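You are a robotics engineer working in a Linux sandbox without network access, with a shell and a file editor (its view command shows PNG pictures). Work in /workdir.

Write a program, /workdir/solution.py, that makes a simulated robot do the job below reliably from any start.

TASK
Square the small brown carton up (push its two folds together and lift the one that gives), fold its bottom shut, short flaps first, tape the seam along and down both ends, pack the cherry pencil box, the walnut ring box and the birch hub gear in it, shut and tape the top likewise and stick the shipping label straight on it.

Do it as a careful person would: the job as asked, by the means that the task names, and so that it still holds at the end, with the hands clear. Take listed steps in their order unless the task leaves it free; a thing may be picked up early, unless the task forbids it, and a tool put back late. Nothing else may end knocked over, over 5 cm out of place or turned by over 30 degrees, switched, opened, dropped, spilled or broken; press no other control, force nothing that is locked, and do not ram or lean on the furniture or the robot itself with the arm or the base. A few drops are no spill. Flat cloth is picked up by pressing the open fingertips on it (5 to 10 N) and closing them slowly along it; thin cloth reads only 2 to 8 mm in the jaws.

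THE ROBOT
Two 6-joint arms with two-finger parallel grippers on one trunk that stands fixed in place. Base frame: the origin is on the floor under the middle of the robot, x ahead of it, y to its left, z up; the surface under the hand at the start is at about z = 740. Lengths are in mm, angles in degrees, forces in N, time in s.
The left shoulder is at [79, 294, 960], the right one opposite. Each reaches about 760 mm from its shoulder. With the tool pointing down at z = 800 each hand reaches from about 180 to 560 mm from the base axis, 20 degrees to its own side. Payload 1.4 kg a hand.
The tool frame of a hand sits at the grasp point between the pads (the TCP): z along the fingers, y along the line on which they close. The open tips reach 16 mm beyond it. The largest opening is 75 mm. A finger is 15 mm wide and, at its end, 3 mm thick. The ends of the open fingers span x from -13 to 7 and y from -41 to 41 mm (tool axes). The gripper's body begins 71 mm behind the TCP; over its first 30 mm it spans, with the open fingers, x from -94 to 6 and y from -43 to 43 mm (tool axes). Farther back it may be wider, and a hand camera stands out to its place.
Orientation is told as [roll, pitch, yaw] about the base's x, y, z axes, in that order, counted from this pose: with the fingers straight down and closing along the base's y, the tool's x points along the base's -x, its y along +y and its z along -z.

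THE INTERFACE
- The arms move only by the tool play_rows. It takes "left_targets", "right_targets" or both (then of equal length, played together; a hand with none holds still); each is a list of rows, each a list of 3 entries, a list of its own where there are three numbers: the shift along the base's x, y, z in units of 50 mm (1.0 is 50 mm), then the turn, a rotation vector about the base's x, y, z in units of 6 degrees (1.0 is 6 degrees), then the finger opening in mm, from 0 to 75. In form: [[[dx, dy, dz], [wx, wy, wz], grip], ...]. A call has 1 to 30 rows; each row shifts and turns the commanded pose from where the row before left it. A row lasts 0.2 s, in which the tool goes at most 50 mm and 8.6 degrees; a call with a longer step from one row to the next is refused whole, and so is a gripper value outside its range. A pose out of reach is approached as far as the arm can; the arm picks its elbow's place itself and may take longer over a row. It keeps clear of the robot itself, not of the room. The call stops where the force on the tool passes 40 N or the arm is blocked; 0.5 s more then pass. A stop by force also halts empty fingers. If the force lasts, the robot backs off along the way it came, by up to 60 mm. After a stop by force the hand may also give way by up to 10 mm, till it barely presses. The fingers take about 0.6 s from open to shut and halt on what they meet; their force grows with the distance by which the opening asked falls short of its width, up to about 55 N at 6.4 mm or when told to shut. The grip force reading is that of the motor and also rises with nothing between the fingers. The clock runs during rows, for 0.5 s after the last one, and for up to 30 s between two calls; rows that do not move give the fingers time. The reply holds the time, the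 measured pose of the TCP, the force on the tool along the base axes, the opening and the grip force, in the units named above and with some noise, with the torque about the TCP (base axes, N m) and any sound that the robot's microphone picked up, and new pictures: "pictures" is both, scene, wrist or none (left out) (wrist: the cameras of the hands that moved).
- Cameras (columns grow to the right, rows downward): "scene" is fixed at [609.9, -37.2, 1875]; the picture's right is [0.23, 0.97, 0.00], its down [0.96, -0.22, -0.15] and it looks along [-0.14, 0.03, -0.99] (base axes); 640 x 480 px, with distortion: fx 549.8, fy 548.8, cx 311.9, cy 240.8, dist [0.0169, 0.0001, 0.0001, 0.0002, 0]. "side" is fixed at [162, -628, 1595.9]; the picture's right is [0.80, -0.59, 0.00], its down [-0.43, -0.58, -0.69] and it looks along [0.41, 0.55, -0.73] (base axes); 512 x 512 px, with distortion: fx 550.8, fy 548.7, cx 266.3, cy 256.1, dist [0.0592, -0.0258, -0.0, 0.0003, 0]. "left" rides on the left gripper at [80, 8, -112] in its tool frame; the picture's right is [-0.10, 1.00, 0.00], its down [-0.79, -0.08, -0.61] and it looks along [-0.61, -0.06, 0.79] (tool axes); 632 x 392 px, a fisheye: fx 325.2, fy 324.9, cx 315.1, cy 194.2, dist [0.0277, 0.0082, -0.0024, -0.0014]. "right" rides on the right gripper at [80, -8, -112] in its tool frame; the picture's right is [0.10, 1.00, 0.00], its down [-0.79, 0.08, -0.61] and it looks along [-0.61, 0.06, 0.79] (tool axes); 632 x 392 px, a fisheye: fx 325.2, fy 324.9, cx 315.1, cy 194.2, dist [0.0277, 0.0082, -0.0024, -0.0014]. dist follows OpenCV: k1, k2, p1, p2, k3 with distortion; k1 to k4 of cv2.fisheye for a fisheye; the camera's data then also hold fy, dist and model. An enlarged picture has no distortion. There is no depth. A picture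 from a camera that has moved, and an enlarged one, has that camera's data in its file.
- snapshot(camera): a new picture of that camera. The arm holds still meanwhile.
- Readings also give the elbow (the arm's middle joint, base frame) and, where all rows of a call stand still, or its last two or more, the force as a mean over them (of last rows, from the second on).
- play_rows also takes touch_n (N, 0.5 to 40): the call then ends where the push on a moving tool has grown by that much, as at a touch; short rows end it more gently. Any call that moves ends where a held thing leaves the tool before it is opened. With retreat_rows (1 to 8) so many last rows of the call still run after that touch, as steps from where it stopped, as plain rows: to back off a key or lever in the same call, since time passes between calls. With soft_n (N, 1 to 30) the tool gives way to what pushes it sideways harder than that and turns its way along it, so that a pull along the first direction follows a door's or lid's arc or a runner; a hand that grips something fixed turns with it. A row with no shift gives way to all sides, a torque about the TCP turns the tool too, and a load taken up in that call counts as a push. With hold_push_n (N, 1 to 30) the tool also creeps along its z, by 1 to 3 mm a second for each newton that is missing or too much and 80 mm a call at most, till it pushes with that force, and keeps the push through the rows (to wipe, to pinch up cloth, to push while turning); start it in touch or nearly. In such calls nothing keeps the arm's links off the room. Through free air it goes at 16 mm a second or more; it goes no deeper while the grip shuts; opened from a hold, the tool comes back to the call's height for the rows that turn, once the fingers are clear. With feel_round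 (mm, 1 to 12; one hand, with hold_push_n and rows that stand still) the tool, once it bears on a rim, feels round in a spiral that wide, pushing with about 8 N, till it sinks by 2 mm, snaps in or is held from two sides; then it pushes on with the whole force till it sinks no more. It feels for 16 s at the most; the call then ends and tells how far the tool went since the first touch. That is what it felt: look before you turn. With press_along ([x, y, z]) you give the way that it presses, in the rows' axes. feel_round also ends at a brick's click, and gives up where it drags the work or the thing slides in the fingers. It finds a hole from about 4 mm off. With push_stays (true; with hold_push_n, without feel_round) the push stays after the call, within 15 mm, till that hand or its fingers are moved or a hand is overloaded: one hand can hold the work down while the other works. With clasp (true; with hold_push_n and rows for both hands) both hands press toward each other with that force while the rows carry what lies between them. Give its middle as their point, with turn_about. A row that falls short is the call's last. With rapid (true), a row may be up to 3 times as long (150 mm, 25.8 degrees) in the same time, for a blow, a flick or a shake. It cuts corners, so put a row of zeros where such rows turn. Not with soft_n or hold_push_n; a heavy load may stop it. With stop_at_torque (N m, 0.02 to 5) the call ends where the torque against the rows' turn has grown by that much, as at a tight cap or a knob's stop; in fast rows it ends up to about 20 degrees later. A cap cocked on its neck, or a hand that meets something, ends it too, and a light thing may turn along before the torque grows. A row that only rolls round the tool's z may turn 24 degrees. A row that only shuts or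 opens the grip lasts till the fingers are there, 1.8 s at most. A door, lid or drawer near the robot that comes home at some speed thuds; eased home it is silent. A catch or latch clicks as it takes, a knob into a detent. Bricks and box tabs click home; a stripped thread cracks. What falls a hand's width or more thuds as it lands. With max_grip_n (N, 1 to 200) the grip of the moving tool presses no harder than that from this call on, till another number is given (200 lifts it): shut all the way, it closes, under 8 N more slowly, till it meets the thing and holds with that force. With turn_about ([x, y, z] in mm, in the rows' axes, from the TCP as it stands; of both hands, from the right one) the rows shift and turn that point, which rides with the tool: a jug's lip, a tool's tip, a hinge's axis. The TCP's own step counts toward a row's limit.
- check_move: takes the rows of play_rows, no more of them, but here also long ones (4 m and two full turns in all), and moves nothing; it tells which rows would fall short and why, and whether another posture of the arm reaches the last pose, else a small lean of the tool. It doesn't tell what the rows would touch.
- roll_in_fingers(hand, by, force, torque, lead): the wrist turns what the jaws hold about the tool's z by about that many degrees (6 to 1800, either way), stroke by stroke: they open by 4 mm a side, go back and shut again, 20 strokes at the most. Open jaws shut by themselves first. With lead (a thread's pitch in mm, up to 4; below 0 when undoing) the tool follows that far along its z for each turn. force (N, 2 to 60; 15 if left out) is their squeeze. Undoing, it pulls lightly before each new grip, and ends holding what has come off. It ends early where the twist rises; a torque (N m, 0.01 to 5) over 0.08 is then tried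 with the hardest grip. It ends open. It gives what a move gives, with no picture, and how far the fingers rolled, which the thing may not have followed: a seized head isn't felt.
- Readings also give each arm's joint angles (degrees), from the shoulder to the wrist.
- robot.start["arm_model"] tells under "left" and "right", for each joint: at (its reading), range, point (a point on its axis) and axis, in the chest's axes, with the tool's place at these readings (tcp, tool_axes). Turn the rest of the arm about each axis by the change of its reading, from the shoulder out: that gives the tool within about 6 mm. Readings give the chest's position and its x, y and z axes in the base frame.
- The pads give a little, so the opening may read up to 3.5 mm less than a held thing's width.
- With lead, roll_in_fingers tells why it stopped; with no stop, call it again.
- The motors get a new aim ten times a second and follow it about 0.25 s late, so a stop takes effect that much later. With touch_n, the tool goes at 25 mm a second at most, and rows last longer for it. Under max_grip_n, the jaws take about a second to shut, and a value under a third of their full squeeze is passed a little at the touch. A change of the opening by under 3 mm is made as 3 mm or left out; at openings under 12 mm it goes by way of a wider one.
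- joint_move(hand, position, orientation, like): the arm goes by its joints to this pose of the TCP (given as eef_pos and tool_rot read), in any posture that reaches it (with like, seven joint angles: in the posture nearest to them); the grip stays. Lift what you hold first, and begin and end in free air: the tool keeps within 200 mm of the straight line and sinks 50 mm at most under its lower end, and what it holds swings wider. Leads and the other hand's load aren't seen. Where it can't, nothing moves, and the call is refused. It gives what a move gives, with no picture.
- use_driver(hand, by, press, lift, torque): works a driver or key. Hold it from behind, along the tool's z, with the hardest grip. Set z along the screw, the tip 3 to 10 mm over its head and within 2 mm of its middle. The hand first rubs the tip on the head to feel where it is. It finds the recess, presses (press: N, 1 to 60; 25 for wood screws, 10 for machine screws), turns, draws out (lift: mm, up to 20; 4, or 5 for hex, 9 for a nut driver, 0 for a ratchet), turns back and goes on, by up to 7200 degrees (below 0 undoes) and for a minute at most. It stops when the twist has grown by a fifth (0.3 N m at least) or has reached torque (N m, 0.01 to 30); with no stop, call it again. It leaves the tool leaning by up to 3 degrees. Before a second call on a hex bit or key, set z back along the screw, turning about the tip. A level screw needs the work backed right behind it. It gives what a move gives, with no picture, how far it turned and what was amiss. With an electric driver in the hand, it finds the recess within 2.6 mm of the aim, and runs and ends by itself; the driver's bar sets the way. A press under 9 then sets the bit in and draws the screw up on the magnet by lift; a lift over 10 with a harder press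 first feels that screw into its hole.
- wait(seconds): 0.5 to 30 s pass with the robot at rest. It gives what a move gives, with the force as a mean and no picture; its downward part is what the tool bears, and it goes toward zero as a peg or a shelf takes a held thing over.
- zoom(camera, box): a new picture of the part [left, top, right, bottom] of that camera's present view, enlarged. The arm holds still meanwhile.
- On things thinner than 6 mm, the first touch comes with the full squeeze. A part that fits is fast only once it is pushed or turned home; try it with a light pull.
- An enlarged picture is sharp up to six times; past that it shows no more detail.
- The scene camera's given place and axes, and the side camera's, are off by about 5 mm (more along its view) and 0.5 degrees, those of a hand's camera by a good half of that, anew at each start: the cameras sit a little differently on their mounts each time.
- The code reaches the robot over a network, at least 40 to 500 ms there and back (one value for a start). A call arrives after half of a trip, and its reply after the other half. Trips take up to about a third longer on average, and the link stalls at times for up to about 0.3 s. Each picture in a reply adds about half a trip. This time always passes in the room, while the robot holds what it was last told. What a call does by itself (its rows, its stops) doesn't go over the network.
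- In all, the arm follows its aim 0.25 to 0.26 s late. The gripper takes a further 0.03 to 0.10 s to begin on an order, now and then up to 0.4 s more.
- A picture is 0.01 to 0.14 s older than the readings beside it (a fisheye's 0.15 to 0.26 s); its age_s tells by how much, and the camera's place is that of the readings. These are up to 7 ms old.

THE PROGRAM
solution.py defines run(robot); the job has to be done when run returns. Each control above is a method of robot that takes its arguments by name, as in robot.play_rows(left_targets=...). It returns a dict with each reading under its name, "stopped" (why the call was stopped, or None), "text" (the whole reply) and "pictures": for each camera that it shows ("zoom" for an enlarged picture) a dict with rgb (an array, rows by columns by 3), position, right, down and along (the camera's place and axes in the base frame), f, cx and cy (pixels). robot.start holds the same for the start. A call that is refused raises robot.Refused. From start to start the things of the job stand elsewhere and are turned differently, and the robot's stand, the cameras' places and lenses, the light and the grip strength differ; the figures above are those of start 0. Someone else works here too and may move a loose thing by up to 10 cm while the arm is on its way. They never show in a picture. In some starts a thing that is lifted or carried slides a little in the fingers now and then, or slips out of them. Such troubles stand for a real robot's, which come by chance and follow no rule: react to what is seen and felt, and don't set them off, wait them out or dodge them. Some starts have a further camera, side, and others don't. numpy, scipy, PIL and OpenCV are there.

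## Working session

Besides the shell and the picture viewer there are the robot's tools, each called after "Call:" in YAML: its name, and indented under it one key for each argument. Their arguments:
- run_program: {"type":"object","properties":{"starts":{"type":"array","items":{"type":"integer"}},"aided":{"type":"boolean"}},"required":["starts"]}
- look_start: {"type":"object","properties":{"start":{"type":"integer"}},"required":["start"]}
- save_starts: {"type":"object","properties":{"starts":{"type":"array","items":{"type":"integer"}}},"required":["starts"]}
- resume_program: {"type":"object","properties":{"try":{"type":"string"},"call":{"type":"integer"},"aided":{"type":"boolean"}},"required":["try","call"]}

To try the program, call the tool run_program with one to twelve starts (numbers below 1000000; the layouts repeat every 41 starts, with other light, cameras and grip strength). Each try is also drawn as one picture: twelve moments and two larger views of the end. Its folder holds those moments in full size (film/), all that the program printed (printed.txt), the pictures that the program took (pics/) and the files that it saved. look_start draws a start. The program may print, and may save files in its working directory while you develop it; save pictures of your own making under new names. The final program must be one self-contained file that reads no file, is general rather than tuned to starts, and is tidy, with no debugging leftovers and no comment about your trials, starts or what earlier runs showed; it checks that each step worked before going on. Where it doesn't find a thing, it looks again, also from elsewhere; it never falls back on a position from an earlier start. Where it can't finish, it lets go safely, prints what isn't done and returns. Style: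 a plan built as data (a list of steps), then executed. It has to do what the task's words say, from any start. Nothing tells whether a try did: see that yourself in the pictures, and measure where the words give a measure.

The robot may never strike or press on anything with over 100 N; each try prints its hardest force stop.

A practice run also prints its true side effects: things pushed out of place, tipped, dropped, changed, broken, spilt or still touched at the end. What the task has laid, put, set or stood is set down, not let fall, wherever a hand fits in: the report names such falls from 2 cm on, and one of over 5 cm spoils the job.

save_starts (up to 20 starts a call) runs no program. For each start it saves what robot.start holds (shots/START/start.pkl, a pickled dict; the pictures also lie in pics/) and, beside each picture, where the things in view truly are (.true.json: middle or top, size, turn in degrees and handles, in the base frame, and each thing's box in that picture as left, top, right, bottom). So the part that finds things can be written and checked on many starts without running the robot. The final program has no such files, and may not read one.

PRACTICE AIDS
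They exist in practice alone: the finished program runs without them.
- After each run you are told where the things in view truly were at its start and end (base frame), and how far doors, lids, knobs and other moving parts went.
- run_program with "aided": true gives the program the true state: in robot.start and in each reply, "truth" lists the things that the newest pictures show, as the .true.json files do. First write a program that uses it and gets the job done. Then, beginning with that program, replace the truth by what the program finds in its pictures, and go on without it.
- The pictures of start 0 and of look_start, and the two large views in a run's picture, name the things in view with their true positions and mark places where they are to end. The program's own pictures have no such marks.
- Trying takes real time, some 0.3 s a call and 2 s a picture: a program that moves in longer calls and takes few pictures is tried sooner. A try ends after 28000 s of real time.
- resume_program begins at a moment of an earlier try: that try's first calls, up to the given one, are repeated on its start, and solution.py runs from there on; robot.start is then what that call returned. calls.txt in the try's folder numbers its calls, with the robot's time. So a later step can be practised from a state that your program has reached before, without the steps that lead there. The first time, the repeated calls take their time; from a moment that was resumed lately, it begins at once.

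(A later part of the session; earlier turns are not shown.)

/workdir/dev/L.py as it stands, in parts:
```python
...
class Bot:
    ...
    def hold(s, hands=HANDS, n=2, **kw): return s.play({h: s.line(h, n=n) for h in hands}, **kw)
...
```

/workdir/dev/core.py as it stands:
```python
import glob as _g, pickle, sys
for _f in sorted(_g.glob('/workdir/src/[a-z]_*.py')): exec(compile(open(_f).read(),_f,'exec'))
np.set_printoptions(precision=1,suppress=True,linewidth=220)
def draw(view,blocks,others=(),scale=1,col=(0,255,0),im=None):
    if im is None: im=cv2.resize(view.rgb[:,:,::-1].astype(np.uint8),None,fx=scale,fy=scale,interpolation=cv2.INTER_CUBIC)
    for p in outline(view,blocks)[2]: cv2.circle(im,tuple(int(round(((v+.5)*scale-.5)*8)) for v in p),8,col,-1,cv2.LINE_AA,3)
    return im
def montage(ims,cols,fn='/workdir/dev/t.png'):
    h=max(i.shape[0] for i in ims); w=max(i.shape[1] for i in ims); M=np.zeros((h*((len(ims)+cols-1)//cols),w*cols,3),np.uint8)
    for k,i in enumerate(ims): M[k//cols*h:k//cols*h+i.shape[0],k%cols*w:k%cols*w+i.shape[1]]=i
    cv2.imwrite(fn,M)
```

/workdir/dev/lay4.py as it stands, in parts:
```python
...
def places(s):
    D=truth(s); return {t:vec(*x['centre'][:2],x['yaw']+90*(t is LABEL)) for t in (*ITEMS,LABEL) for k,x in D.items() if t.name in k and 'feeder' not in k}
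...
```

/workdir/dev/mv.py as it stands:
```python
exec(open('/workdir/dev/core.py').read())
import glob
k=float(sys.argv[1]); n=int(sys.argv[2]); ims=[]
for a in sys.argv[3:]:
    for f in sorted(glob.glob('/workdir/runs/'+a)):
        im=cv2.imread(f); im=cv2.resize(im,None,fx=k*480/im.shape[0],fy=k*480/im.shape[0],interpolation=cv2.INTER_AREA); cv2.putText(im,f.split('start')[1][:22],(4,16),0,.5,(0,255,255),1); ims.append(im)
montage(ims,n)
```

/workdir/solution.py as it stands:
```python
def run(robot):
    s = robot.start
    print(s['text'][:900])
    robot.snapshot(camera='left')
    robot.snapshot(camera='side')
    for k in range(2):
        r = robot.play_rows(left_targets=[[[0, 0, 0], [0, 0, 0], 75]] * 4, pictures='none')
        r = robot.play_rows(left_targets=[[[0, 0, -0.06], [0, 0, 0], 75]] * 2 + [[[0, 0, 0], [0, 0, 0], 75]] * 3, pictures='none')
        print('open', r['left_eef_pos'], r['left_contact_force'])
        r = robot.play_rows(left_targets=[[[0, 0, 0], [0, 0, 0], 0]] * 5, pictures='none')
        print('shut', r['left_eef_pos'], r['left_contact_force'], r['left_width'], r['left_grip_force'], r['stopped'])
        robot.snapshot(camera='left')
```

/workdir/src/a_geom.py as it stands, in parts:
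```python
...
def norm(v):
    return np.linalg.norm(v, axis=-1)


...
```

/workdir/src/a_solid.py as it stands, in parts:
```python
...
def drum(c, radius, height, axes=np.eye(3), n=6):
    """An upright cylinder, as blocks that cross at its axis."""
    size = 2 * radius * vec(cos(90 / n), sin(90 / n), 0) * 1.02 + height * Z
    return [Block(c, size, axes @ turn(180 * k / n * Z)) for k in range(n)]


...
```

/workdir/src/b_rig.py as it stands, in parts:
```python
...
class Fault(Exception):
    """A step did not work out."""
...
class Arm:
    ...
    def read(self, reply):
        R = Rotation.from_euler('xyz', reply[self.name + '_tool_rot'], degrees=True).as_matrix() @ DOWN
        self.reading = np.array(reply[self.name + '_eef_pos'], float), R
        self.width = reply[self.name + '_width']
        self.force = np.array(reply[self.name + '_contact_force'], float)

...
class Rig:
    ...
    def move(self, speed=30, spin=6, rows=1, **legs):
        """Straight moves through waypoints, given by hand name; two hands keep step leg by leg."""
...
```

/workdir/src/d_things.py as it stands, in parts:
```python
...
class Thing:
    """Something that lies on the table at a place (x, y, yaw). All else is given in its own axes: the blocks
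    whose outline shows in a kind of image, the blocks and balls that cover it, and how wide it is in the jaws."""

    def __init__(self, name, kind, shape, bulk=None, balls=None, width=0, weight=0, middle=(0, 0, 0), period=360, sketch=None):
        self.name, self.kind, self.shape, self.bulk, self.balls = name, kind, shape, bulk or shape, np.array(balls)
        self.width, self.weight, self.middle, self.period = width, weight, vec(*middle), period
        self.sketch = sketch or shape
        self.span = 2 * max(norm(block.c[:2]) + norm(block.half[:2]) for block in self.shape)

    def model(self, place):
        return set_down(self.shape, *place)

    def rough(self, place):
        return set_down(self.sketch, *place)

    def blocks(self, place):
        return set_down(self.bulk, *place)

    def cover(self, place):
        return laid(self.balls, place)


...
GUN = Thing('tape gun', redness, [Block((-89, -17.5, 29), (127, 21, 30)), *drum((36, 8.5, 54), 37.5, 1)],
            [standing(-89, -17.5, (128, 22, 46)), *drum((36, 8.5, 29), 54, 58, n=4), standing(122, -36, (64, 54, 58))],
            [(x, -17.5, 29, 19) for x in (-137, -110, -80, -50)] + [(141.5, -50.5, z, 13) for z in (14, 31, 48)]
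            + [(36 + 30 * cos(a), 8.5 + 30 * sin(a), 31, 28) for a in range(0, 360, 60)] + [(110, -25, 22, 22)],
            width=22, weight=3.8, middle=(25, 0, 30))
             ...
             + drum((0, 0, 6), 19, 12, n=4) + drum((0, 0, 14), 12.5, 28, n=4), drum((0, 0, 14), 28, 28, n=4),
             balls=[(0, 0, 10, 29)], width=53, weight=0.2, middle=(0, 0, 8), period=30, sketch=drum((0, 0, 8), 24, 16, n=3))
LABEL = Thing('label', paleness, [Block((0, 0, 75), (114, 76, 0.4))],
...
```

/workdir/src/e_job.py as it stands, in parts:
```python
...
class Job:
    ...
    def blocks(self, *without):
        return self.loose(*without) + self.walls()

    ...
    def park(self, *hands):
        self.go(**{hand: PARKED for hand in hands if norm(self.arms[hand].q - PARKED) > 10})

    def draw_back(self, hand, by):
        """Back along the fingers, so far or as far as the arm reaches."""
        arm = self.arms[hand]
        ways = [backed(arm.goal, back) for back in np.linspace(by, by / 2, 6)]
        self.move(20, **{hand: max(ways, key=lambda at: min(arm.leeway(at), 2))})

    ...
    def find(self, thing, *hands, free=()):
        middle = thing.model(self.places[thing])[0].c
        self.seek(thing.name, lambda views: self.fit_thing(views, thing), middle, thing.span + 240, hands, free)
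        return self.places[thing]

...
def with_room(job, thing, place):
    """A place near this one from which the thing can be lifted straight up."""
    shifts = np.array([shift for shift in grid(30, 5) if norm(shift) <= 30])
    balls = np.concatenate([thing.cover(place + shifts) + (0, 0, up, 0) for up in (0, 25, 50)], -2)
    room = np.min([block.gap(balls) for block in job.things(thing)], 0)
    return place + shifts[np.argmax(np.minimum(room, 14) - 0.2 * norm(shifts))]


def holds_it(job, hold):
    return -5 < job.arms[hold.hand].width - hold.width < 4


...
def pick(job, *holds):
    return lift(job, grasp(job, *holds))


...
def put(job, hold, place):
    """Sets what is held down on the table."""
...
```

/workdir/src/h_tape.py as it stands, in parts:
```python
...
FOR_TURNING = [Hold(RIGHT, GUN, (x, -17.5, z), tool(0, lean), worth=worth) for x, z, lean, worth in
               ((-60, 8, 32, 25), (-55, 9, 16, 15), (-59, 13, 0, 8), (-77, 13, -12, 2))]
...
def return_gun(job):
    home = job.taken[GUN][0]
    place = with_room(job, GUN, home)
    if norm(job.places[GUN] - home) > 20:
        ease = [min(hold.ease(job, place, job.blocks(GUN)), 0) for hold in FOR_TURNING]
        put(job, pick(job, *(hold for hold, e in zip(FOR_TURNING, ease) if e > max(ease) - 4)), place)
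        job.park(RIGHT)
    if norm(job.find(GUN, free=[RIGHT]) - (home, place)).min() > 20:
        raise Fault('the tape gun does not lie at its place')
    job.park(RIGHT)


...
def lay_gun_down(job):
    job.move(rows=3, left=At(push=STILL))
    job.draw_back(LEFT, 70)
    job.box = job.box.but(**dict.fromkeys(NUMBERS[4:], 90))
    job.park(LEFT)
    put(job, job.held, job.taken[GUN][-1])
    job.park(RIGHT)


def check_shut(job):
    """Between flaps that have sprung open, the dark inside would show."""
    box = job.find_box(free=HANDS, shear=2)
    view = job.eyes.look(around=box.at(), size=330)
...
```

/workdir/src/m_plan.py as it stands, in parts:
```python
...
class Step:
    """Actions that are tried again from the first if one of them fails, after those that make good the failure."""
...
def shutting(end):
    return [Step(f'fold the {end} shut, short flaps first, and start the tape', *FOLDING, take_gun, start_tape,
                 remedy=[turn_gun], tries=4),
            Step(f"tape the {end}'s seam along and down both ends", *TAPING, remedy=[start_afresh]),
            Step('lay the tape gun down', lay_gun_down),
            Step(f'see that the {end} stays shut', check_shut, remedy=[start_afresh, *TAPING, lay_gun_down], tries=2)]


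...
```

View /workdir/dev/t.png

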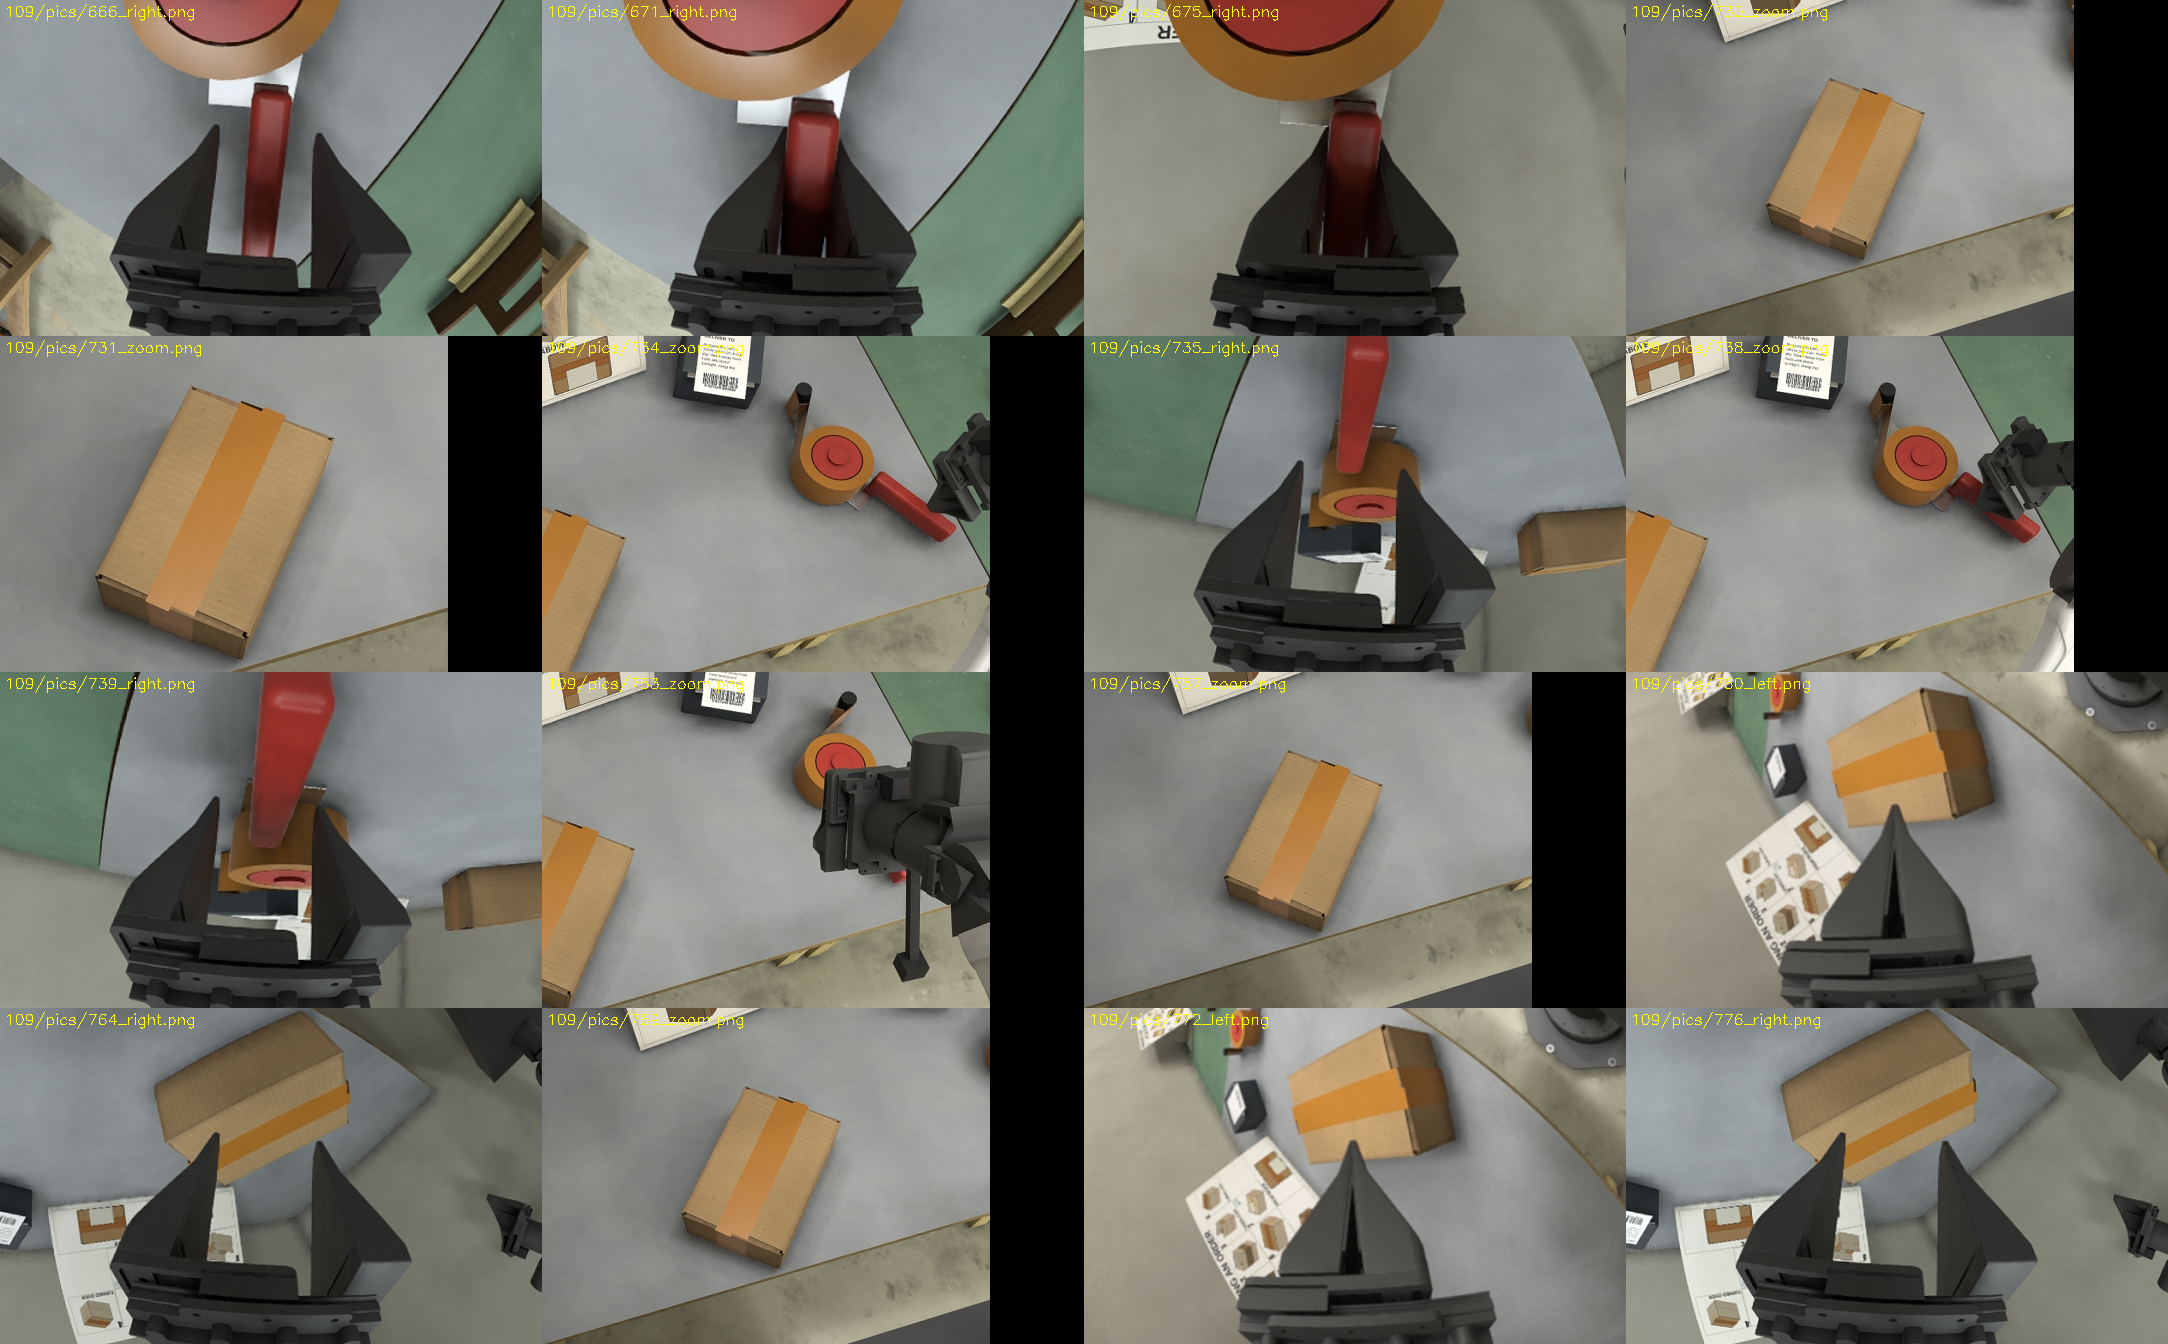

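Call:
resume_program:
  try: "112_start120"
  call: 111

```text
start 120: the program ran to its end; ended at 241 s after 10 calls; force stops 0; side effects: order gear is still touched; picture: runs/113_start120/film.png
truly, at the start (base frame, mm): small brown carton middle [312.0, -176.0, 742.0], turned -80.0 degrees; cherry pencil box middle [412.0, 204.0, 757.0], turned 112.0 degrees; small brown carton inside top [268.0, -183.0, 818.0], turned -80.0 degrees; walnut ring box middle [270.0, 173.0, 760.0], turned -163.0 degrees; birch hub gear middle [471.0, 65.0, 754.0], turned -38.0 degrees; shipping label middle [570.0, -446.0, 815.0], turned -98.0 degrees; small brown carton back wall middle [337.0, -323.0, 751.0], turned to 178.0 degrees (shut 90.0, open 0.0); small brown carton left wall middle [306.0, -141.0, 748.0], turned to 2.0 degrees (shut 90.0, open 0.0); small brown carton front bottom flap middle [225.0, -190.0, 742.0], turned to 0.0 degrees (shut 90.0, open 0.0); small brown carton front top flap middle [400.0, -161.0, 742.0], turned to 0.0 degrees (shut 90.0, open 0.0); small brown carton back bottom flap middle [250.0, -338.0, 751.0], turned to 0.0 degrees (shut 90.0, open 0.0); small brown carton left bottom flap middle [223.0, -155.0, 748.0], turned to 0.0 degrees (shut 90.0, open 0.0); small brown carton back top flap middle [425.0, -308.0, 751.0], turned to 0.0 degrees (shut 90.0, open 0.0); small brown carton left top flap middle [390.0, -127.0, 748.0], turned to 0.0 degrees (shut 90.0, open 0.0); small brown carton right wall middle [343.0, -358.0, 744.0], turned to 2.0 degrees (shut 90.0, open 0.0); small brown carton right bottom flap middle [259.0, -372.0, 744.0], turned to -0.0 degrees (shut 90.0, open 0.0)
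truly, at the end (base frame, mm): small brown carton middle [312.0, -176.0, 742.0], turned -80.0 degrees; cherry pencil box middle [426.0, 320.0, 757.0], turned 180.0 degrees; small brown carton inside top [268.0, -183.0, 818.0], turned -80.0 degrees; birch hub gear middle [475.0, 64.0, 754.0], turned -37.0 degrees; shipping label middle [570.0, -446.0, 815.0], turned -98.0 degrees; small brown carton left top flap middle [390.0, -127.0, 748.0], turned to 0.0 degrees (shut 90.0, open 0.0); small brown carton front top flap middle [400.0, -161.0, 742.0], turned to 0.0 degrees (shut 90.0, open 0.0); small brown carton left wall middle [306.0, -141.0, 748.0], turned to 2.0 degrees (shut 90.0, open 0.0); carton leaflet middle [701.0, -63.0, 873.0], turned -89.0 degrees; small brown carton back wall middle [337.0, -323.0, 751.0], turned to 178.0 degrees (shut 90.0, open 0.0); small brown carton left bottom flap middle [223.0, -155.0, 748.0], turned to 0.0 degrees (shut 90.0, open 0.0); small brown carton right wall middle [343.0, -358.0, 744.0], turned to 2.0 degrees (shut 90.0, open 0.0); small brown carton back bottom flap middle [250.0, -338.0, 751.0], turned to 0.0 degrees (shut 90.0, open 0.0); small brown carton right bottom flap middle [259.0, -372.0, 744.0], turned to -0.0 degrees (shut 90.0, open 0.0); small brown carton back top flap middle [425.0, -308.0, 751.0], turned to 0.0 degrees (shut 90.0, open 0.0); small brown carton right top flap middle [427.0, -344.0, 744.0], turned to -0.0 degrees (shut 90.0, open 0.0)
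truly, parts that move: small brown carton back wall turns from 90 (shut) to 0 (open) degrees: 178 at the start, 178 to 178 on the way, 178 at the end; small brown carton left wall turns from 90 (shut) to 0 (open) degrees: 2 at the start, 2 to 2 on the way, 2 at the end; small brown carton front bottom flap turns from 90 (shut) to 0 (open) degrees: 0 at the start, 0 to 0 on the way, 0 at the end; small brown carton front top flap turns from 90 (shut) to 0 (open) degrees: 0 at the start, 0 to 0 on the way, 0 at the end; small brown carton back bottom flap turns from 90 (shut) to 0 (open) degrees: 0 at the start, 0 to 0 on the way, 0 at the end; small brown carton left bottom flap turns from 90 (shut) to 0 (open) degrees: 0 at the start, 0 to 0 on the way, 0 at the end; small brown carton back top flap turns from 90 (shut) to 0 (open) degrees: 0 at the start, 0 to 0 on the way, 0 at the end; small brown carton left top flap turns from 90 (shut) to 0 (open) degrees: 0 at the start, 0 to 0 on the way, 0 at the end
clock: 226.1
left_eef_pos: [457.3, 56.1, 762.8]
left_tool_rot: [0.1, -20.1, 20.5]
left_contact_force: [-3.8, 3.0, 0.9]
left_mean force: [-3.51, 2.37, 0.71]
left_moment: [0.0, -0.04, -0.02]
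left_width: 47.2
left_grip_force: 52.4
left_joint angles: [33.1, 49.7, 0.0, 83.4, 34.6, 106.1, 51.9]
left_elbow: [245.2, 178.9, 1130.9]
right_eef_pos: [328.5, -353.2, 1070.3]
right_tool_rot: [-4.0, -41.6, -5.7]
right_contact_force: [0.2, 0.1, 0.3]
right_mean force: [0.49, -0.26, 0.44]
right_moment: [-0.01, 0.04, 0.05]
right_width: 75.1
right_grip_force: 0.0
right_joint angles: [-10.0, -25.3, 0.0, 110.6, 53.0, 91.1, -3.2]
right_elbow: [-31.1, -284.0, 1198.9]
left joints allow a turn about the tool's z of: [170.0, -60.0]
chest position: [-0.0, 0.1, 960.0]
chest axes: [[1.0, 0.0, 0.0], [0.0, 1.0, 0.0], [0.0, 0.0, 1.0]]
open [455.6, 56.9, 757.8] [-5.0, 3.4, 0.9]
shut [455.8, 56.8, 757.8] [-3.6, 3.0, 1.9] 47.2 53.0 None
open [455.9, 57.0, 757.5] [-4.7, 2.8, 4.7]
shut [457.3, 55.8, 757.3] [-4.5, 2.4, 4.0] 47.5 52.8 None
```

```bash
cd /workdir && cp final_v3.py solution.py; ls runs/113_start120/pics | grep png | tail -5; python3 dev/mv.py 0.8 2 $(ls runs/113_start120/pics/*left.png | tail -2 | sed 's#runs/##'); cat src/k_label.py src/i_turn.py
```

```text
139_left.png
140_side.png
144_left.png
149_left.png

# ----------------------------------------------------------------------------- the label

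def on_label(middle, yaw, along, up, grip, pitch, swing, side):
    """The fingers on a label's end. It lies along the heading yaw, and slopes down from them by the pitch."""
    ahead, across = cos(pitch) * heading(yaw) - sin(pitch) * Z, heading(yaw + 90)
    return At(middle + along * heading(yaw) + up * Z,
              aim(cos(swing) * ahead + sin(swing) * across, side * (cos(swing) * across - sin(swing) * ahead)), grip, STILL)


def peeling(place, pitch, *hold):
    """The way to the label's free end on the feeder, up with that end as the shutting fingers bend it, and off."""
    def at(along, up, grip, steeper=0):
        return on_label(LABEL.model(place)[0].c, place[2], along, up, grip, pitch + steeper, *hold)

    bending = [at(-19 - 25 * cos(t * pitch), 25 * sin(t * pitch), grip) for t, grip in ((0, 34), (0.5, 24), (1, 14))]
    return [backed(at(-44, 25, 34, 7), 60), backed(bending[0], 35), *bending,
            at(-34, 30, 0, 7), at(-18, 65, 0, 17), at(-18, 130, 0, 17)]


def laying(box, across, turned, pitch, *hold):
    """The way down with the hanging label: its far end lands first and stays, the rest follows. Then the way out."""
    def at(along, up, grip):
        return on_label(box.at(0, across, BOARD / 2), box.yaw + turned, along, up, grip, pitch, *hold)

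    lands, ends = 100 * sin(pitch + 13), 25 * sin(pitch) - 4
    heights = 150, lands + 15, lands - 5, (lands + ends) / 2, ends + 10, ends
    return [at(57 - np.sqrt(100 ** 2 - min(up, lands) ** 2), up, 0) for up in heights] + [at(-88, ends + 4, 10), at(-95, 70, 10)]


def pinning(box, across, turned, up=0, push=STILL):
    """The left fingertips on the label's far half."""
    return At(box.at(0, across + 22, BOARD / 2 + 6 + up) + 22 * heading(box.yaw + turned), tool(-90, 54), 0, push)


def way_to_take(job, hold):
    """How easily the label is taken by this hold, and at which pitch."""
    def ease(pitch):
        path = peeling(job.places[LABEL], pitch, *hold)
        return min(job.ease(RIGHT, path, 30, job.blocks(LABEL)), 8) - 0.1 * abs(pitch - 26)

    return max((ease(pitch), pitch) for pitch in range(7, 43, 7))


def way_to_lay(job, hold):
    """How easily the label is laid by this hold, and on which flap, which way round and at which pitch."""
    def ease(across, turned, pitch):
        path, pin = laying(job.box, across, turned, pitch, *hold), pinning(job.box, across, turned)
        apart = gap_between(arm_balls(RIGHT, job.right.joints(path[5]), 10) * (1, 1, 1, 1.5),
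                            arm_balls(LEFT, job.left.joints(pin)))
        return min(job.ease(RIGHT, path, 30, job.things() + job.walls()), apart / 2 - 19, 8) - 0.1 * abs(pitch - 26)

    return max((ease(*way), way) for way in itertools.product((-35, 35), (0, 180), (23, 30, 37, 44)))


def hold_for_label(job):
    """The hold by which the label is best taken and laid; None if none will do."""
    job.find_box(free=HANDS, shear=2)
    ease, hold = max((min(way_to_take(job, hold)[0], way_to_lay(job, hold)[0]) - abs(hold[0]) / 30, hold)
                     for hold in itertools.product(range(-50, 51, 10), (-1, 1)))
    return hold if ease > -12 else None


def bring_to_labelling(job):
    if not hold_for_label(job):
        carry_to_turning(job, 80)
        job.park(*HANDS)


def label_on_feeder(job):
    feeder = job.places[LABEL]
    seen = job.fit_thing([job.eyes.look(around=LABEL.model(feeder)[0].c, size=350)], LABEL, 0.7)
    found, job.places[LABEL] = job.places[LABEL], feeder
    return seen and norm(found - feeder) < 20


def carry_label(job):
    """Brings the label over the carton; returns on which flap, which way round and at which pitch to lay it."""
    swing, side = hold = job.label_hold
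    way = way_to_lay(job, hold)[1]
    job.right.cargo = np.array([(*(TIP + out * vec(-side * sin(swing), 0, cos(swing))), 42) for out in (25, 65)])
    job.go(right=laying(job.box, *way, *hold)[0])
    return way


def take_label(job):
    """Pinches the label's free end and peels it off; it is too thin to feel, so the feeder must be seen empty."""
    if job.label_hold and job.right.width < 1.2 and not label_on_feeder(job):
        return
    if not (hold := hold_for_label(job)):
        raise Fault('the label is out of reach')
    pitch = way_to_take(job, hold)[1]
    job.go(right=peeling(job.places[LABEL], pitch, *hold)[0])
    job.move(15, right=peeling(job.find(LABEL, RIGHT), pitch, *hold)[1])
    job.rig.settle(RIGHT)
    with contextlib.suppress(Fault):                    # from this near the camera may see it edge-on
        job.find(LABEL, RIGHT)
    path, job.label_hold = peeling(job.places[LABEL], pitch, *hold), hold
    job.move(6, right=path[2])
    job.rig.settle(RIGHT)
    job.move(3, rows=3, right=path[3:5])
    job.move(rows=5, right=At(grip=0))
    job.move(6, right=path[5:7])
    job.move(15, right=path[7])
    job.rig.rest()
    carry_label(job)
    if label_on_feeder(job):
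        raise Fault('the fingers missed the label')


def lay_label(job):
    """The glue clings to the lower finger, so the left hand pins the label down while the right draws away."""
    for _ in range(3):
        across, turned, pitch = carry_label(job)
        before = job.box
        box = job.find_box(RIGHT, shear=2)
        if norm(box.middle - before.middle) < 30:
            break
    path = laying(box, across, turned, pitch, *job.label_hold)
    job.move(10, right=path[1])
    job.rig.settle(RIGHT)
    job.move(5, right=path[2:6])
    job.right.cargo, job.label = None, vec(*box.at(0, across)[:2], box.yaw)
    with contextlib.suppress(Fault):
        job.go(left=backed(pinning(box, across, turned, 15), 45))
        job.move(10, left=[pinning(box, across, turned, 15), pinning(box, across, turned, 3)])
        job.move(rows=4, left=pinning(box, across, turned, 0, -12 * Z))
    job.rig.rest()
    job.move(rows=4, right=raised(path[5], 3, 10))
    job.move(4, right=path[6])
    job.rig.rest()
    job.move(rows=3, left=At(push=STILL))
    job.move(10, right=path[7], left=raised(backed(job.left.goal, 45), 15))
    job.park(*HANDS)
    find_label(job)


def label_on_top(job, place):
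    return [lying(*place, (114, 76, 0.4), job.box.at(0, 0, BOARD / 2)[2])]


def find_label(job):
    model = partial(label_on_top, job)

    def fits(views):
        turned = [job.label + a * Z for a in range(-30, 31, 6)]
        guesses = [search([view], model, turned, grid(80, 5), paleness, 5)[1] for view in views]
        found = job.eyes.locate(views, model, guesses, (8, 8, 5), kind=paleness)
        job.label = job.label if found is None else found
        return found is not None

    job.seek('label', fits, model(job.label)[0].c, 360, (), [RIGHT])


def press_label(job):
    """Presses the label on all along with two fingertips, and measures how straight it lies."""
    def dab(along, up, force=0):
        u = heading(WORK_YAW + wrap(job.label[2] - WORK_YAW, 180))
        return At(label_on_top(job, job.label)[0].c + along * u + up * Z,
                  aim(tan(25) * np.cross(Z, u) - Z, -np.cross(Z, u)), 14, -force * Z)

    if job.attempt:
        find_label(job)
    job.go(right=dab(-38, 60))
    for along in (-38, 0, 38):
        job.move(15, right=dab(along, 20))
        job.move(5, right=dab(along, 2))
        job.move(rows=4, right=dab(along, 0, 8))
        job.rig.rest()
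        job.move(rows=3, right=dab(along, 20))
    job.move(right=dab(38, 70))
    job.park(RIGHT)
    find_label(job)
    askew = wrap(job.label[2] - job.find_box(free=HANDS, shear=2).yaw, 180)
    print(f'The label is {abs(askew):.1f} degrees off straight.')

# ----------------------------------------------------------------------------- turning the carton over

TURNING = vec(415, 15, -85)                             # where the carton is turned over and packed
PIVOT, CLASP = 88.0, 9.0                                # how far from its taped bottom it is clasped to swing, and how hard
HANGING = vec(128, 146)                                 # each hand's height for that: the left rides up, the right down
TIP_CORNERS = vec(*itertools.product((-5.5, 5.5), (-1.5, 1.5), (-1.5,)))


def pivots(place, height, rolls, out=0, force=0):
    """A corner of each hand's shut fingertips on an end of the carton; the hands are rolled about the line between them."""
    u, w, poses = heading(place[2]), heading(place[2] + 90), {}
    for hand, up, roll, toward, twist in zip(HANDS, height * np.ones(2), rolls, (45, 34), (0, 25)):
        inward = SIDE[hand] * u
        R = turn(roll * u) @ aim(tan(toward) * inward - Z, -w) @ turn(twist * Z)
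        corner = max(TIP_CORNERS @ R.T, key=inward.dot)
        poses[hand] = At(vec(*place[:2], TABLE + up) - (LENGTH / 2 + BOARD + 2 + out) * inward - corner, R, 0, force * inward)
    return poses


def clasp(job, height, rolls, aside=0):
    """Takes the carton between the fingertips, so far aside from the middle of its ends."""
    def place(box):
        return vec(*box.at(0, aside)[:2], box.yaw)

    held = place(job.approach(lambda box: pivots(place(box), height + 25, rolls, 32), shear=2))
    job.move(10, **pivots(held, height, rolls, 15))
    job.rig.settle(*HANDS)
    job.move(5, **pivots(held, height, rolls))
    job.move(rows=5, **pivots(held, height, rolls, force=CLASP))
    job.rig.rest()
    return held


def carry(job, *poses):
    job.move(12, 4, **together(*poses))
    job.rig.rest()
    if norm(job.left.now.p - job.right.now.p) < LENGTH - 15:
        raise Fault('the carton is not between the fingertips')


def unclasp(job, height, rolls):
    job.move(5, **pivots(job.turning, height - 3, rolls, force=CLASP - 1))
    job.rig.rest()
    job.move(rows=5, **pivots(job.turning, height, rolls))
    job.move(10, **together(pivots(job.turning, height + 3, rolls, 15), pivots(job.turning, height + 20, rolls, 35)))
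    job.box = job.box.but(**dict(zip(NUMBERS, job.turning)))


def carry_to_turning(job, height):
    """Carries the carton, clasped at this height, to its turning place."""
    def ease(rolls):
        return min(job.ease(hand, [at], 0, job.things(*ITEMS)) for up, out in ((0, 0), (25, 32))
                   for hand, at in pivots(job.box.numbers[:3], height + up, rolls, out).items())

    rolls = max((vec(left, right) for left in (-3, -10, 5) for right in range(50, 80, 4)), key=ease)
    start = clasp(job, height, rolls)
    way = job.turning - start
    carry(job, *(pivots(start + t * way, height + 11, rolls + t * ((0, 35) - rolls), force=CLASP) for t in (0, 0.5, 1)))
    unclasp(job, height, (0, 35))


def off_turning(job):
    return (np.abs(job.box.numbers[:3] - job.turning) > (25, 25, 8)).any()


def bring_to_turning(job):
    if job.box.stance == ON_FLAPS and off_turning(job):
        carry_to_turning(job, 120)


def tape_is_up(job, hand):
    """Whether the hand's camera sees the tape's colour high on the end before it, rather than low."""
    view = job.eyes.look(hand)
    low, high = (np.median(sample(view.image(tint), view.project(np.array(
        [job.box.at(-SIDE[hand] * (LENGTH / 2 + BOARD), across, up) for across in range(-12, 13, 4)])))) for up in (-82, 56))
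    return high > max(low + 0.04, 0.22)


def turn_over(job):
    """Lifts the carton between two fingertips near its open rim, so that its taped bottom swings down by its weight.
    Rolling the hands against each other frees it where it sticks."""
    start = clasp(job, FLAP + HEIGHT + BOARD - PIVOT, (0, 12), 5)
    carry(job, pivots(start, HANGING, (10, 20), force=CLASP), pivots(job.turning, HANGING, (45, 48), force=CLASP))
    for force in (CLASP, CLASP - 1):
        carry(job, *(pivots(job.turning, HANGING, rolls, force=force) for rolls in ((25, 60), (45, 40), (30, 48))))
    unclasp(job, PIVOT, (30, 48))
    job.box = Box((*job.turning, 90, 0, 0, 0, 0), UPRIGHT)
    job.find_box(*HANDS, shear=3, left=5, right=5)
    if any(tape_is_up(job, hand) for hand in HANDS):
        raise Fault('the carton is still bottom up')
```

View /workdir/dev/t.png

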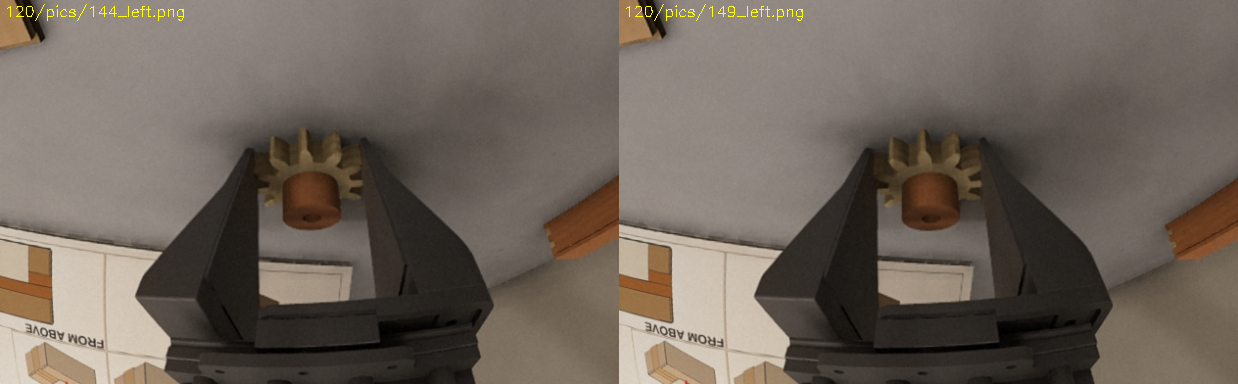

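```bash
cd /workdir && python3 - <<'E'
def sub(path, old, new):
    s=open(path).read(); assert s.count(old)==1,(path,old,s.count(old)); open(path,'w').write(s.replace(old,new))
sub('src/d_things.py','''    whose outline shows in a kind of image, the blocks and balls that cover it, and how wide it is in the jaws."""

    def __init__(self, name, kind, shape, bulk=None, balls=None, width=0, weight=0, middle=(0, 0, 0), period=360, sketch=None):
        self.name, self.kind, self.shape, self.bulk, self.balls = name, kind, shape, bulk or shape, np.array(balls)
        self.width, self.weight, self.middle, self.period = width, weight, vec(*middle), period
''','''    whose outline shows in a kind of image, the blocks and balls that cover it, how wide it is in the jaws
    and by how much less they may read."""

    def __init__(self, name, kind, shape, bulk=None, balls=None, width=0, slack=5, weight=0, middle=(0, 0, 0), period=360,
                 sketch=None):
        self.name, self.kind, self.shape, self.bulk, self.balls = name, kind, shape, bulk or shape, np.array(balls)
        self.width, self.slack, self.weight, self.middle, self.period = width, slack, weight, vec(*middle), period
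''')
sub('src/d_things.py','''             balls=[(0, 0, 10, 29)], width=53, weight=0.2, middle=(0, 0, 8), period=30, sketch=drum((0, 0, 8), 24, 16, n=3))''',
'''             balls=[(0, 0, 10, 29)], width=53, slack=12, weight=0.2, middle=(0, 0, 8), period=30,
             sketch=drum((0, 0, 8), 24, 16, n=3))''')
sub('src/e_job.py','''    return -5 < job.arms[hold.hand].width - hold.width < 4''','''    return -hold.thing.slack < job.arms[hold.hand].width - hold.width < 4''')
sub('src/h_tape.py','''    home = job.taken[GUN][0]
    place = with_room(job, GUN, home)
    if norm(job.places[GUN] - home) > 20:
        ease = [min(hold.ease(job, place, job.blocks(GUN)), 0) for hold in FOR_TURNING]
        put(job, pick(job, *(hold for hold, e in zip(FOR_TURNING, ease) if e > max(ease) - 4)), place)
        job.park(RIGHT)
    if norm(job.find(GUN, free=[RIGHT]) - (home, place)).min() > 20:
        raise Fault('the tape gun does not lie at its place')
    job.park(RIGHT)
''','''    home = job.taken[GUN][0]
    if norm(job.places[GUN] - home) > 20:
        place = with_room(job, GUN, home)
        ease = [min(hold.ease(job, place, job.blocks(GUN)), 0) for hold in FOR_TURNING]
        put(job, pick(job, *(hold for hold, e in zip(FOR_TURNING, ease) if e > max(ease) - 4)), place)
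        if norm(job.find(GUN, RIGHT, free=[RIGHT]) - (home, place)).min() > 20:
            raise Fault('the tape gun does not lie at its place')
    job.park(RIGHT)
''')
sub('src/h_tape.py','''    job.move(rows=3, left=At(push=STILL))
    job.draw_back(LEFT, 70)
    job.box = job.box.but(**dict.fromkeys(NUMBERS[4:], 90))
    job.park(LEFT)
    put(job, job.held, job.taken[GUN][-1])
    job.park(RIGHT)
''','''    job.box = job.box.but(**dict.fromkeys(NUMBERS[4:], 90))
    if job.held:
        job.move(rows=3, left=At(push=STILL))
        job.draw_back(LEFT, 70)
        job.park(LEFT)
        put(job, job.held, job.taken[GUN][-1])
        job.find(GUN, RIGHT, free=[RIGHT])
    job.park(RIGHT)
''')
sub('src/m_plan.py',"Step('lay the tape gun down', lay_gun_down),","Step('lay the tape gun down', lay_gun_down, remedy=[turn_gun]),")
E
grep -n "Thing(" src/*.py | cut -c1-150; cp -r src src_bak20; timeout 300 python3 dev/all.py 38 39 0 1 2 3 4 5 6 7 | cut -c1-260; cat src/f_form.py
```

```text
src/d_things.py:38:GUN = Thing('tape gun', redness, [Block((-89, -17.5, 29), (127, 21, 30)), *drum((36, 8.5, 54), 37.5, 1)],
src/d_things.py:43:PENCIL_BOX = Thing('pencil box', warmth, [standing(0, 0, (150, 48, 34))],
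src/d_things.py:45:RING_BOX = Thing('ring box', warmth, [standing(0, 0, (52, 52, 40))],
src/d_things.py:47:GEAR = Thing('hub gear', faint_warmth, [Block((0, 0, 6), (54, 4.5, 12), turn(a * Z)) for a in range(0, 180, 30)]
src/d_things.py:51:LABEL = Thing('label', paleness, [Block((0, 0, 75), (114, 76, 0.4))],
src/d_things.py:53:FLAT_CARTON = Thing('carton', warmth, [standing(0, 0, (373, 253, 8))], period=180,
src/d_things.py:56:PLACARD = Thing('placard', lightness, [Block((-21, 0, 130), (1, 421, 300), turn(30 * Y))],
src/d_things.py:59:TABLE_TOP = Thing('table', coolness, [Block((0, 0, 0), (700, 1200, 0.2))])
38 T[415, 15] [435, -50][432, -55] pencL[420,320,0] ringL[280,260,0] hubL[560,320,0] tapeR[454,-628,20] |   LBL (-40, 1) 8,28 6,(35, 180, 44)
39 T[415, 15] [435, -50][432, -55] pencL[420,320,0] ringL[420,420,0] hubL[520,420,0] tapeR[517,-599,28] |   LBL (20, -1) 8,21 1,(-35, 0, 23)
 0 T[415, 15] [435, -50][432, -55] ringL[280,360,0] tapeR[404,-488,30] |   LBL (20, -1) 8,28 1,(-35, 0, 23)
 1 T[415, 15] [410, -40][402, -60] hubL[420,320,0] tapeR[340,-459,26] |   LBL (-40, 1) 7,35 7,(35, 180, 37)
 2 T[415, 15] [435, 60][437, -35] hubL[560,460,0] tapeR[462,-453,40] |   LBL (20, -1) 7,35 1,(-35, 0, 23)
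 3 T[415, 15] [435, -20][432, -55] pencL[420,320,0] ringL[420,420,0] hubL[520,420,0] tapeR[370,-521,22] |   LBL (20, -1) 7,28 1,(-35, 0, 23)
 4 T[415, 15] [435, -50][432, -55] pencL[420,320,0] ringL[560,380,0] hubL[420,420,0] tapeR[438,-564,26] | make_room l:wall=6  LBL (-50, 1) 8,28 8,(35, 180, 30)
 5 T[415, 15] [435, -30][432, -55] pencL[420,320,0] hubL[540,400,0] ringL[280,380,0] tapeR[418,-562,30] | make_room l:wall=8 | pack l:wall=8  LBL (-40, 1) 6,42 6,(35, 180, 44)
 6 T[415, 15] [435, -50][432, -55] ringL[420,320,0] hubL[420,420,0] pencL[520,360,90] tapeR[512,-533,38] |   LBL (-50, 1) 8,28 8,(35, 180, 30)
 7 T[415, 15] [435, 40][432, -55] pencL[520,360,-90] hubL[360,340,0] tapeR[399,-502,28] | make_room ltrunk=7  LBL (20, -1) 7,35 1,(-35, 0, 23)

# ----------------------------------------------------------------------------- forming the carton

FORMING = vec(410, 0, -75)                              # where the tube is stood to be squared
OPENED = 14                                             # from this angle on a finger fits into the lying tube


def on_flat(hand, place, point, up=0, push=STILL):
    """The shut fingertips on a point of the flat carton, leaning as far as the arm's reach asks."""
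    p = vec(*place[:2], TABLE + 10 + up) + turn(place[2] * Z) @ point
    way = p - vec(60, 300 * SIDE[hand], p[2])
    return At(p, tool(yaw_of(way), np.interp(norm(way), (250, 400, 680), (-10, 12, 48))), 0, push)


def next_stroke(job):
    """Places that bring the flat carton nearer to its goal, past the things around it; none once it is there."""
    now = job.box.numbers[:3]
    off = (job.opening_place - now) * (1, 1, 0) + wrap(job.opening_place[2] - now[2]) * Z
    room = job.room(FLAT_CARTON.balls, now)
    if (np.abs(off) < (11, 15, 5)).all():
        return []
    steps = np.array([off * LEVEL + aside + a * np.clip(off[2], -42, 42) * Z
                      for aside in grid(90, 15) for a in np.linspace(0, 1, 7)])
    parts = np.linspace(0, 1, 7)
    least = np.min([job.room(FLAT_CARTON.balls, now + t * steps) for t in parts[1:]], 0)
    cost = norm((off - steps) * (1, 1, 4)) + 20 * np.maximum(min(room, job.room(FLAT_CARTON.balls, now + off), 15) - 2 - least, 0)
    return [now + t * steps[cost.argmin()] for t in parts]


def slide_flat(job):
    """Slides the flat carton under the fingertips of both hands to where it can be opened."""
    def touching(place, *how):
        line = heading(-90 - (places[0][2] + places[-1][2]) / 2)
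        return {hand: on_flat(hand, place, -SIDE[hand] * line / np.abs(line / (145, 98, 1)).max(), *how) for hand in HANDS}

    def dragging(before, place):
        ways = {hand: at.p - touching(before)[hand].p for hand, at in touching(place).items()}
        return {hand: At(at.p, at.R, push=4 * ways[hand] / max(norm(ways[hand]), 2) - 7 * Z)
                for hand, at in touching(place).items()}

    for _ in range(8):
        if not (places := next_stroke(job)):
            return
        if norm(job.approach(lambda box: touching(box.numbers[:3], 70)).numbers[:3] - places[0]) > 12:
            continue
        job.move(15, **touching(places[0], 15))
        job.move(5, **touching(places[0]))
        job.move(rows=4, **touching(places[0], 0, -7 * Z))
        job.move(10, **together(*map(dragging, places, places[1:])))
        for _ in range(2):
            lags = {hand: (at.p - job.arms[hand].now.p) * LEVEL for hand, at in touching(places[-1]).items()}
            if max(map(norm, lags.values())) > 6:
                job.move(10, **{hand: At(job.arms[hand].goal.p + np.clip(lag, -20, 20)) for hand, lag in lags.items()})
        job.move(rows=3, **touching(places[-1]))
        job.move(15, **touching(places[-1], 70))
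        job.box = flat_box(*places[-1])
        job.park(*HANDS)
        job.find_box(*HANDS, free=HANDS)
    raise Fault('the flat carton does not follow the fingers')


def at_fold(box, hand, out, up):
    """The shut fingers beyond one fold of the flat carton, their flat side toward it."""
    inward, lean = SIDE[hand] * box.u, 30 * (hand == LEFT)
    return At(box.middle * LEVEL - (186 + out) * inward + (TABLE + up) * Z, aim(tan(lean) * inward - Z, box.up), 0, STILL)


def open_flat(job):
    """Pushes the two folds together and lifts the right one, so that the carton opens into a tube."""
    def pressing(force):
        return At(foot, push=max(force - 7, 6) * u - 18 * Z)

    def lifting(angle, force=0, out=6):
        return At(corner + (out + WIDTH * cos(angle)) * u + (1 + WIDTH * sin(angle) - np.interp(angle, (10, 60), (0, 18))) * Z,
                  aim(-tan(np.interp(angle, (28, 70, 90), (0, 5, 20))) * u - Z, box.up), 0, -force * u)

    if job.box.shear > OPENED:
        return
    slide_flat(job)
    box = job.approach(lambda box: {hand: at_fold(box, hand, 20, 90) for hand in HANDS})
    job.move(**{hand: at_fold(box, hand, 20, 35) for hand in HANDS})
    if norm(job.find_box(*HANDS).middle - box.middle) > 20:
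        raise Fault('the carton has been moved')
    box = job.box
    u, out = box.u, {LEFT: 10, RIGHT: 16}
    job.move(**{hand: at_fold(box, hand, out[hand], 12) for hand in HANDS})
    job.move(3, rows=5, **{hand: [at_fold(box, hand, out[hand], -3), At(push=-5 * Z)] for hand in HANDS})
    for hand in HANDS:
        job.eyes.touched(hand, TABLE)
    foot = job.left.now.p
    job.move(8, rows=3, left=pressing(0), right=[at_fold(box, RIGHT, -4, 4), At(at_fold(box, RIGHT, -8, 3.5).p, push=-12 * u)])
    job.rig.rest()
    tip, most = job.right.now.p, 29 - 5 * (job.attempt % 2)
    corner = box.middle * LEVEL + max(TABLE, tip[2] - 4) * Z + ((tip - box.middle) @ u - WIDTH - 3) * u
    angles = 2, 2.5, 3, 3.5, *np.arange(4, 9, 0.7), 11, 13, 16, *range(20, 86, 5)
    forces = np.interp(angles, (1.5, 4, 9, 16, 25, 35, 60, 75), (13, most, most, 22, 14, 10, 4, 2))
    job.move(left=[*map(pressing, forces)], right=[*map(lifting, angles, forces)])
    job.rig.rest()
    job.move(right=[*map(lifting, (70, 55, 40, 25)), lifting(20, out=46), raised(lifting(20, out=46), 110)])
    job.move(rows=3, left=At(push=STILL))
    job.move(left=At(job.left.goal.p - 25 * u + 110 * Z))
    middle = corner - (LENGTH - WIDTH * cos(26)) / 2 * u
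    job.box = box.but(x=middle[0], y=middle[1], shear=26)
    if job.find_box(*HANDS, free=HANDS, shear=10).shear < OPENED:
        raise Fault('the carton stayed flat')


def stand_on_flaps(job):
    """Pinches the upper bottom flap of the lying tube and swings the tube onto its top flaps."""
    def swinging(angle, way, up=0, grip=None, back=0):
        box, end = job.box, job.box.but(ON_FLAPS, **dict(zip(NUMBERS, job.forming)))
        u = heading(box.yaw + way * (end.yaw - box.yaw))
        rim = turn(-angle * u) @ np.cross(u, Z)
        hinge = (1 - way) * (box.crease(FAR)[0] - 40 * box.u) + way * (end.crease(FAR)[0] - 40 * end.u)
        hinge[2] = TABLE + (HEIGHT + FLAP) * sin(angle) + (5 + WIDTH * sin(box.shear)) * cos(angle) + up
        inward = -turn(-max(45 - angle, 0) * u) @ rim
        return At(hinge + 52 * rim - back * inward, aim(inward + tan(30) * u, -u), grip, STILL)

    if job.box.stance == ON_FLAPS:
        return
    job.park(RIGHT)
    job.approach(lambda box: {LEFT: swinging(0, 0, 50, 54, 22)}, shear=3)
    job.move(left=swinging(0, 0, -6, 54, 22))
    job.move(10, left=swinging(0, 0, -2, 54, -8))
    job.move(rows=5, left=swinging(0, 0, 18, 0, -4))
    if job.left.width < 1.2:
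        raise Fault('the fingers missed the bottom flap')
    job.move(20, left=[swinging(45, 0.1, 25), swinging(62, 0.6, 25), swinging(90, 1, 25)])
    job.move(8, left=swinging(90, 1, -1))
    job.box = job.box.but(ON_FLAPS, **dict(zip(NUMBERS, job.forming)))
    job.let_go(LEFT)
    job.study_box([LEFT], 1, shear=5)


def on_diagonal(box, shear, out=0, up=0, force=0):
    """The sides of the shut fingers on the two sharp corners of the standing tube."""
    diagonal, poses = unit(LENGTH * box.u + WIDTH * box.s), {}
    ahead = cos(52) * np.cross(Z, diagonal) - sin(52) * Z
    half = np.hypot(LENGTH + WIDTH * cos(shear), WIDTH * sin(shear)) / 2
    for hand in HANDS:
        inward = SIDE[hand] * diagonal
        poses[hand] = At(box.middle - (half + 5 + out) * inward + 30 * ahead + up * Z,
                         aim(ahead + tan(17) * inward, np.cross(diagonal, -ahead)), 0, force * inward)
    return poses


def square_up(job):
    """Squeezes the long diagonal past square, so far that the tube springs back square."""
    shear = 145
    for _ in range(4):
        box = job.approach(lambda box: on_diagonal(box, box.shear, 45, 60), shear=4)
        job.move(**on_diagonal(box, box.shear, 25))
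        job.move(8, **together(on_diagonal(box, box.shear, 3),
                               *(on_diagonal(box, a, force=3) for a in np.linspace(box.shear + 15, shear, 4))))
        job.rig.rest()
        job.move(10, **together(on_diagonal(box, 100), on_diagonal(box, 80, 25)))
        job.move(**on_diagonal(box, 80, 45, 110))
        job.box = box.but(yaw=yaw_of(LENGTH * box.u + WIDTH * box.s) - atan2(WIDTH, LENGTH), shear=96)
        box = job.find_box(*HANDS, shear=10)
        if box.shear > 93:
            return
        shear += 98 - box.shear
    raise Fault('the carton does not stay square')
```

```bash
cd /workdir && python3 dev/mv.py 0.9 3 '112_start111/film/11*' '112_start112/film/11*' '112_start113/film/11*' '112_start114/film/11*' '112_start115/film/11*' '112_start116/film/11*' '112_start117/film/11*' '112_start118/film/11*' '112_start119/film/11*'
```

```text
(no output)
```

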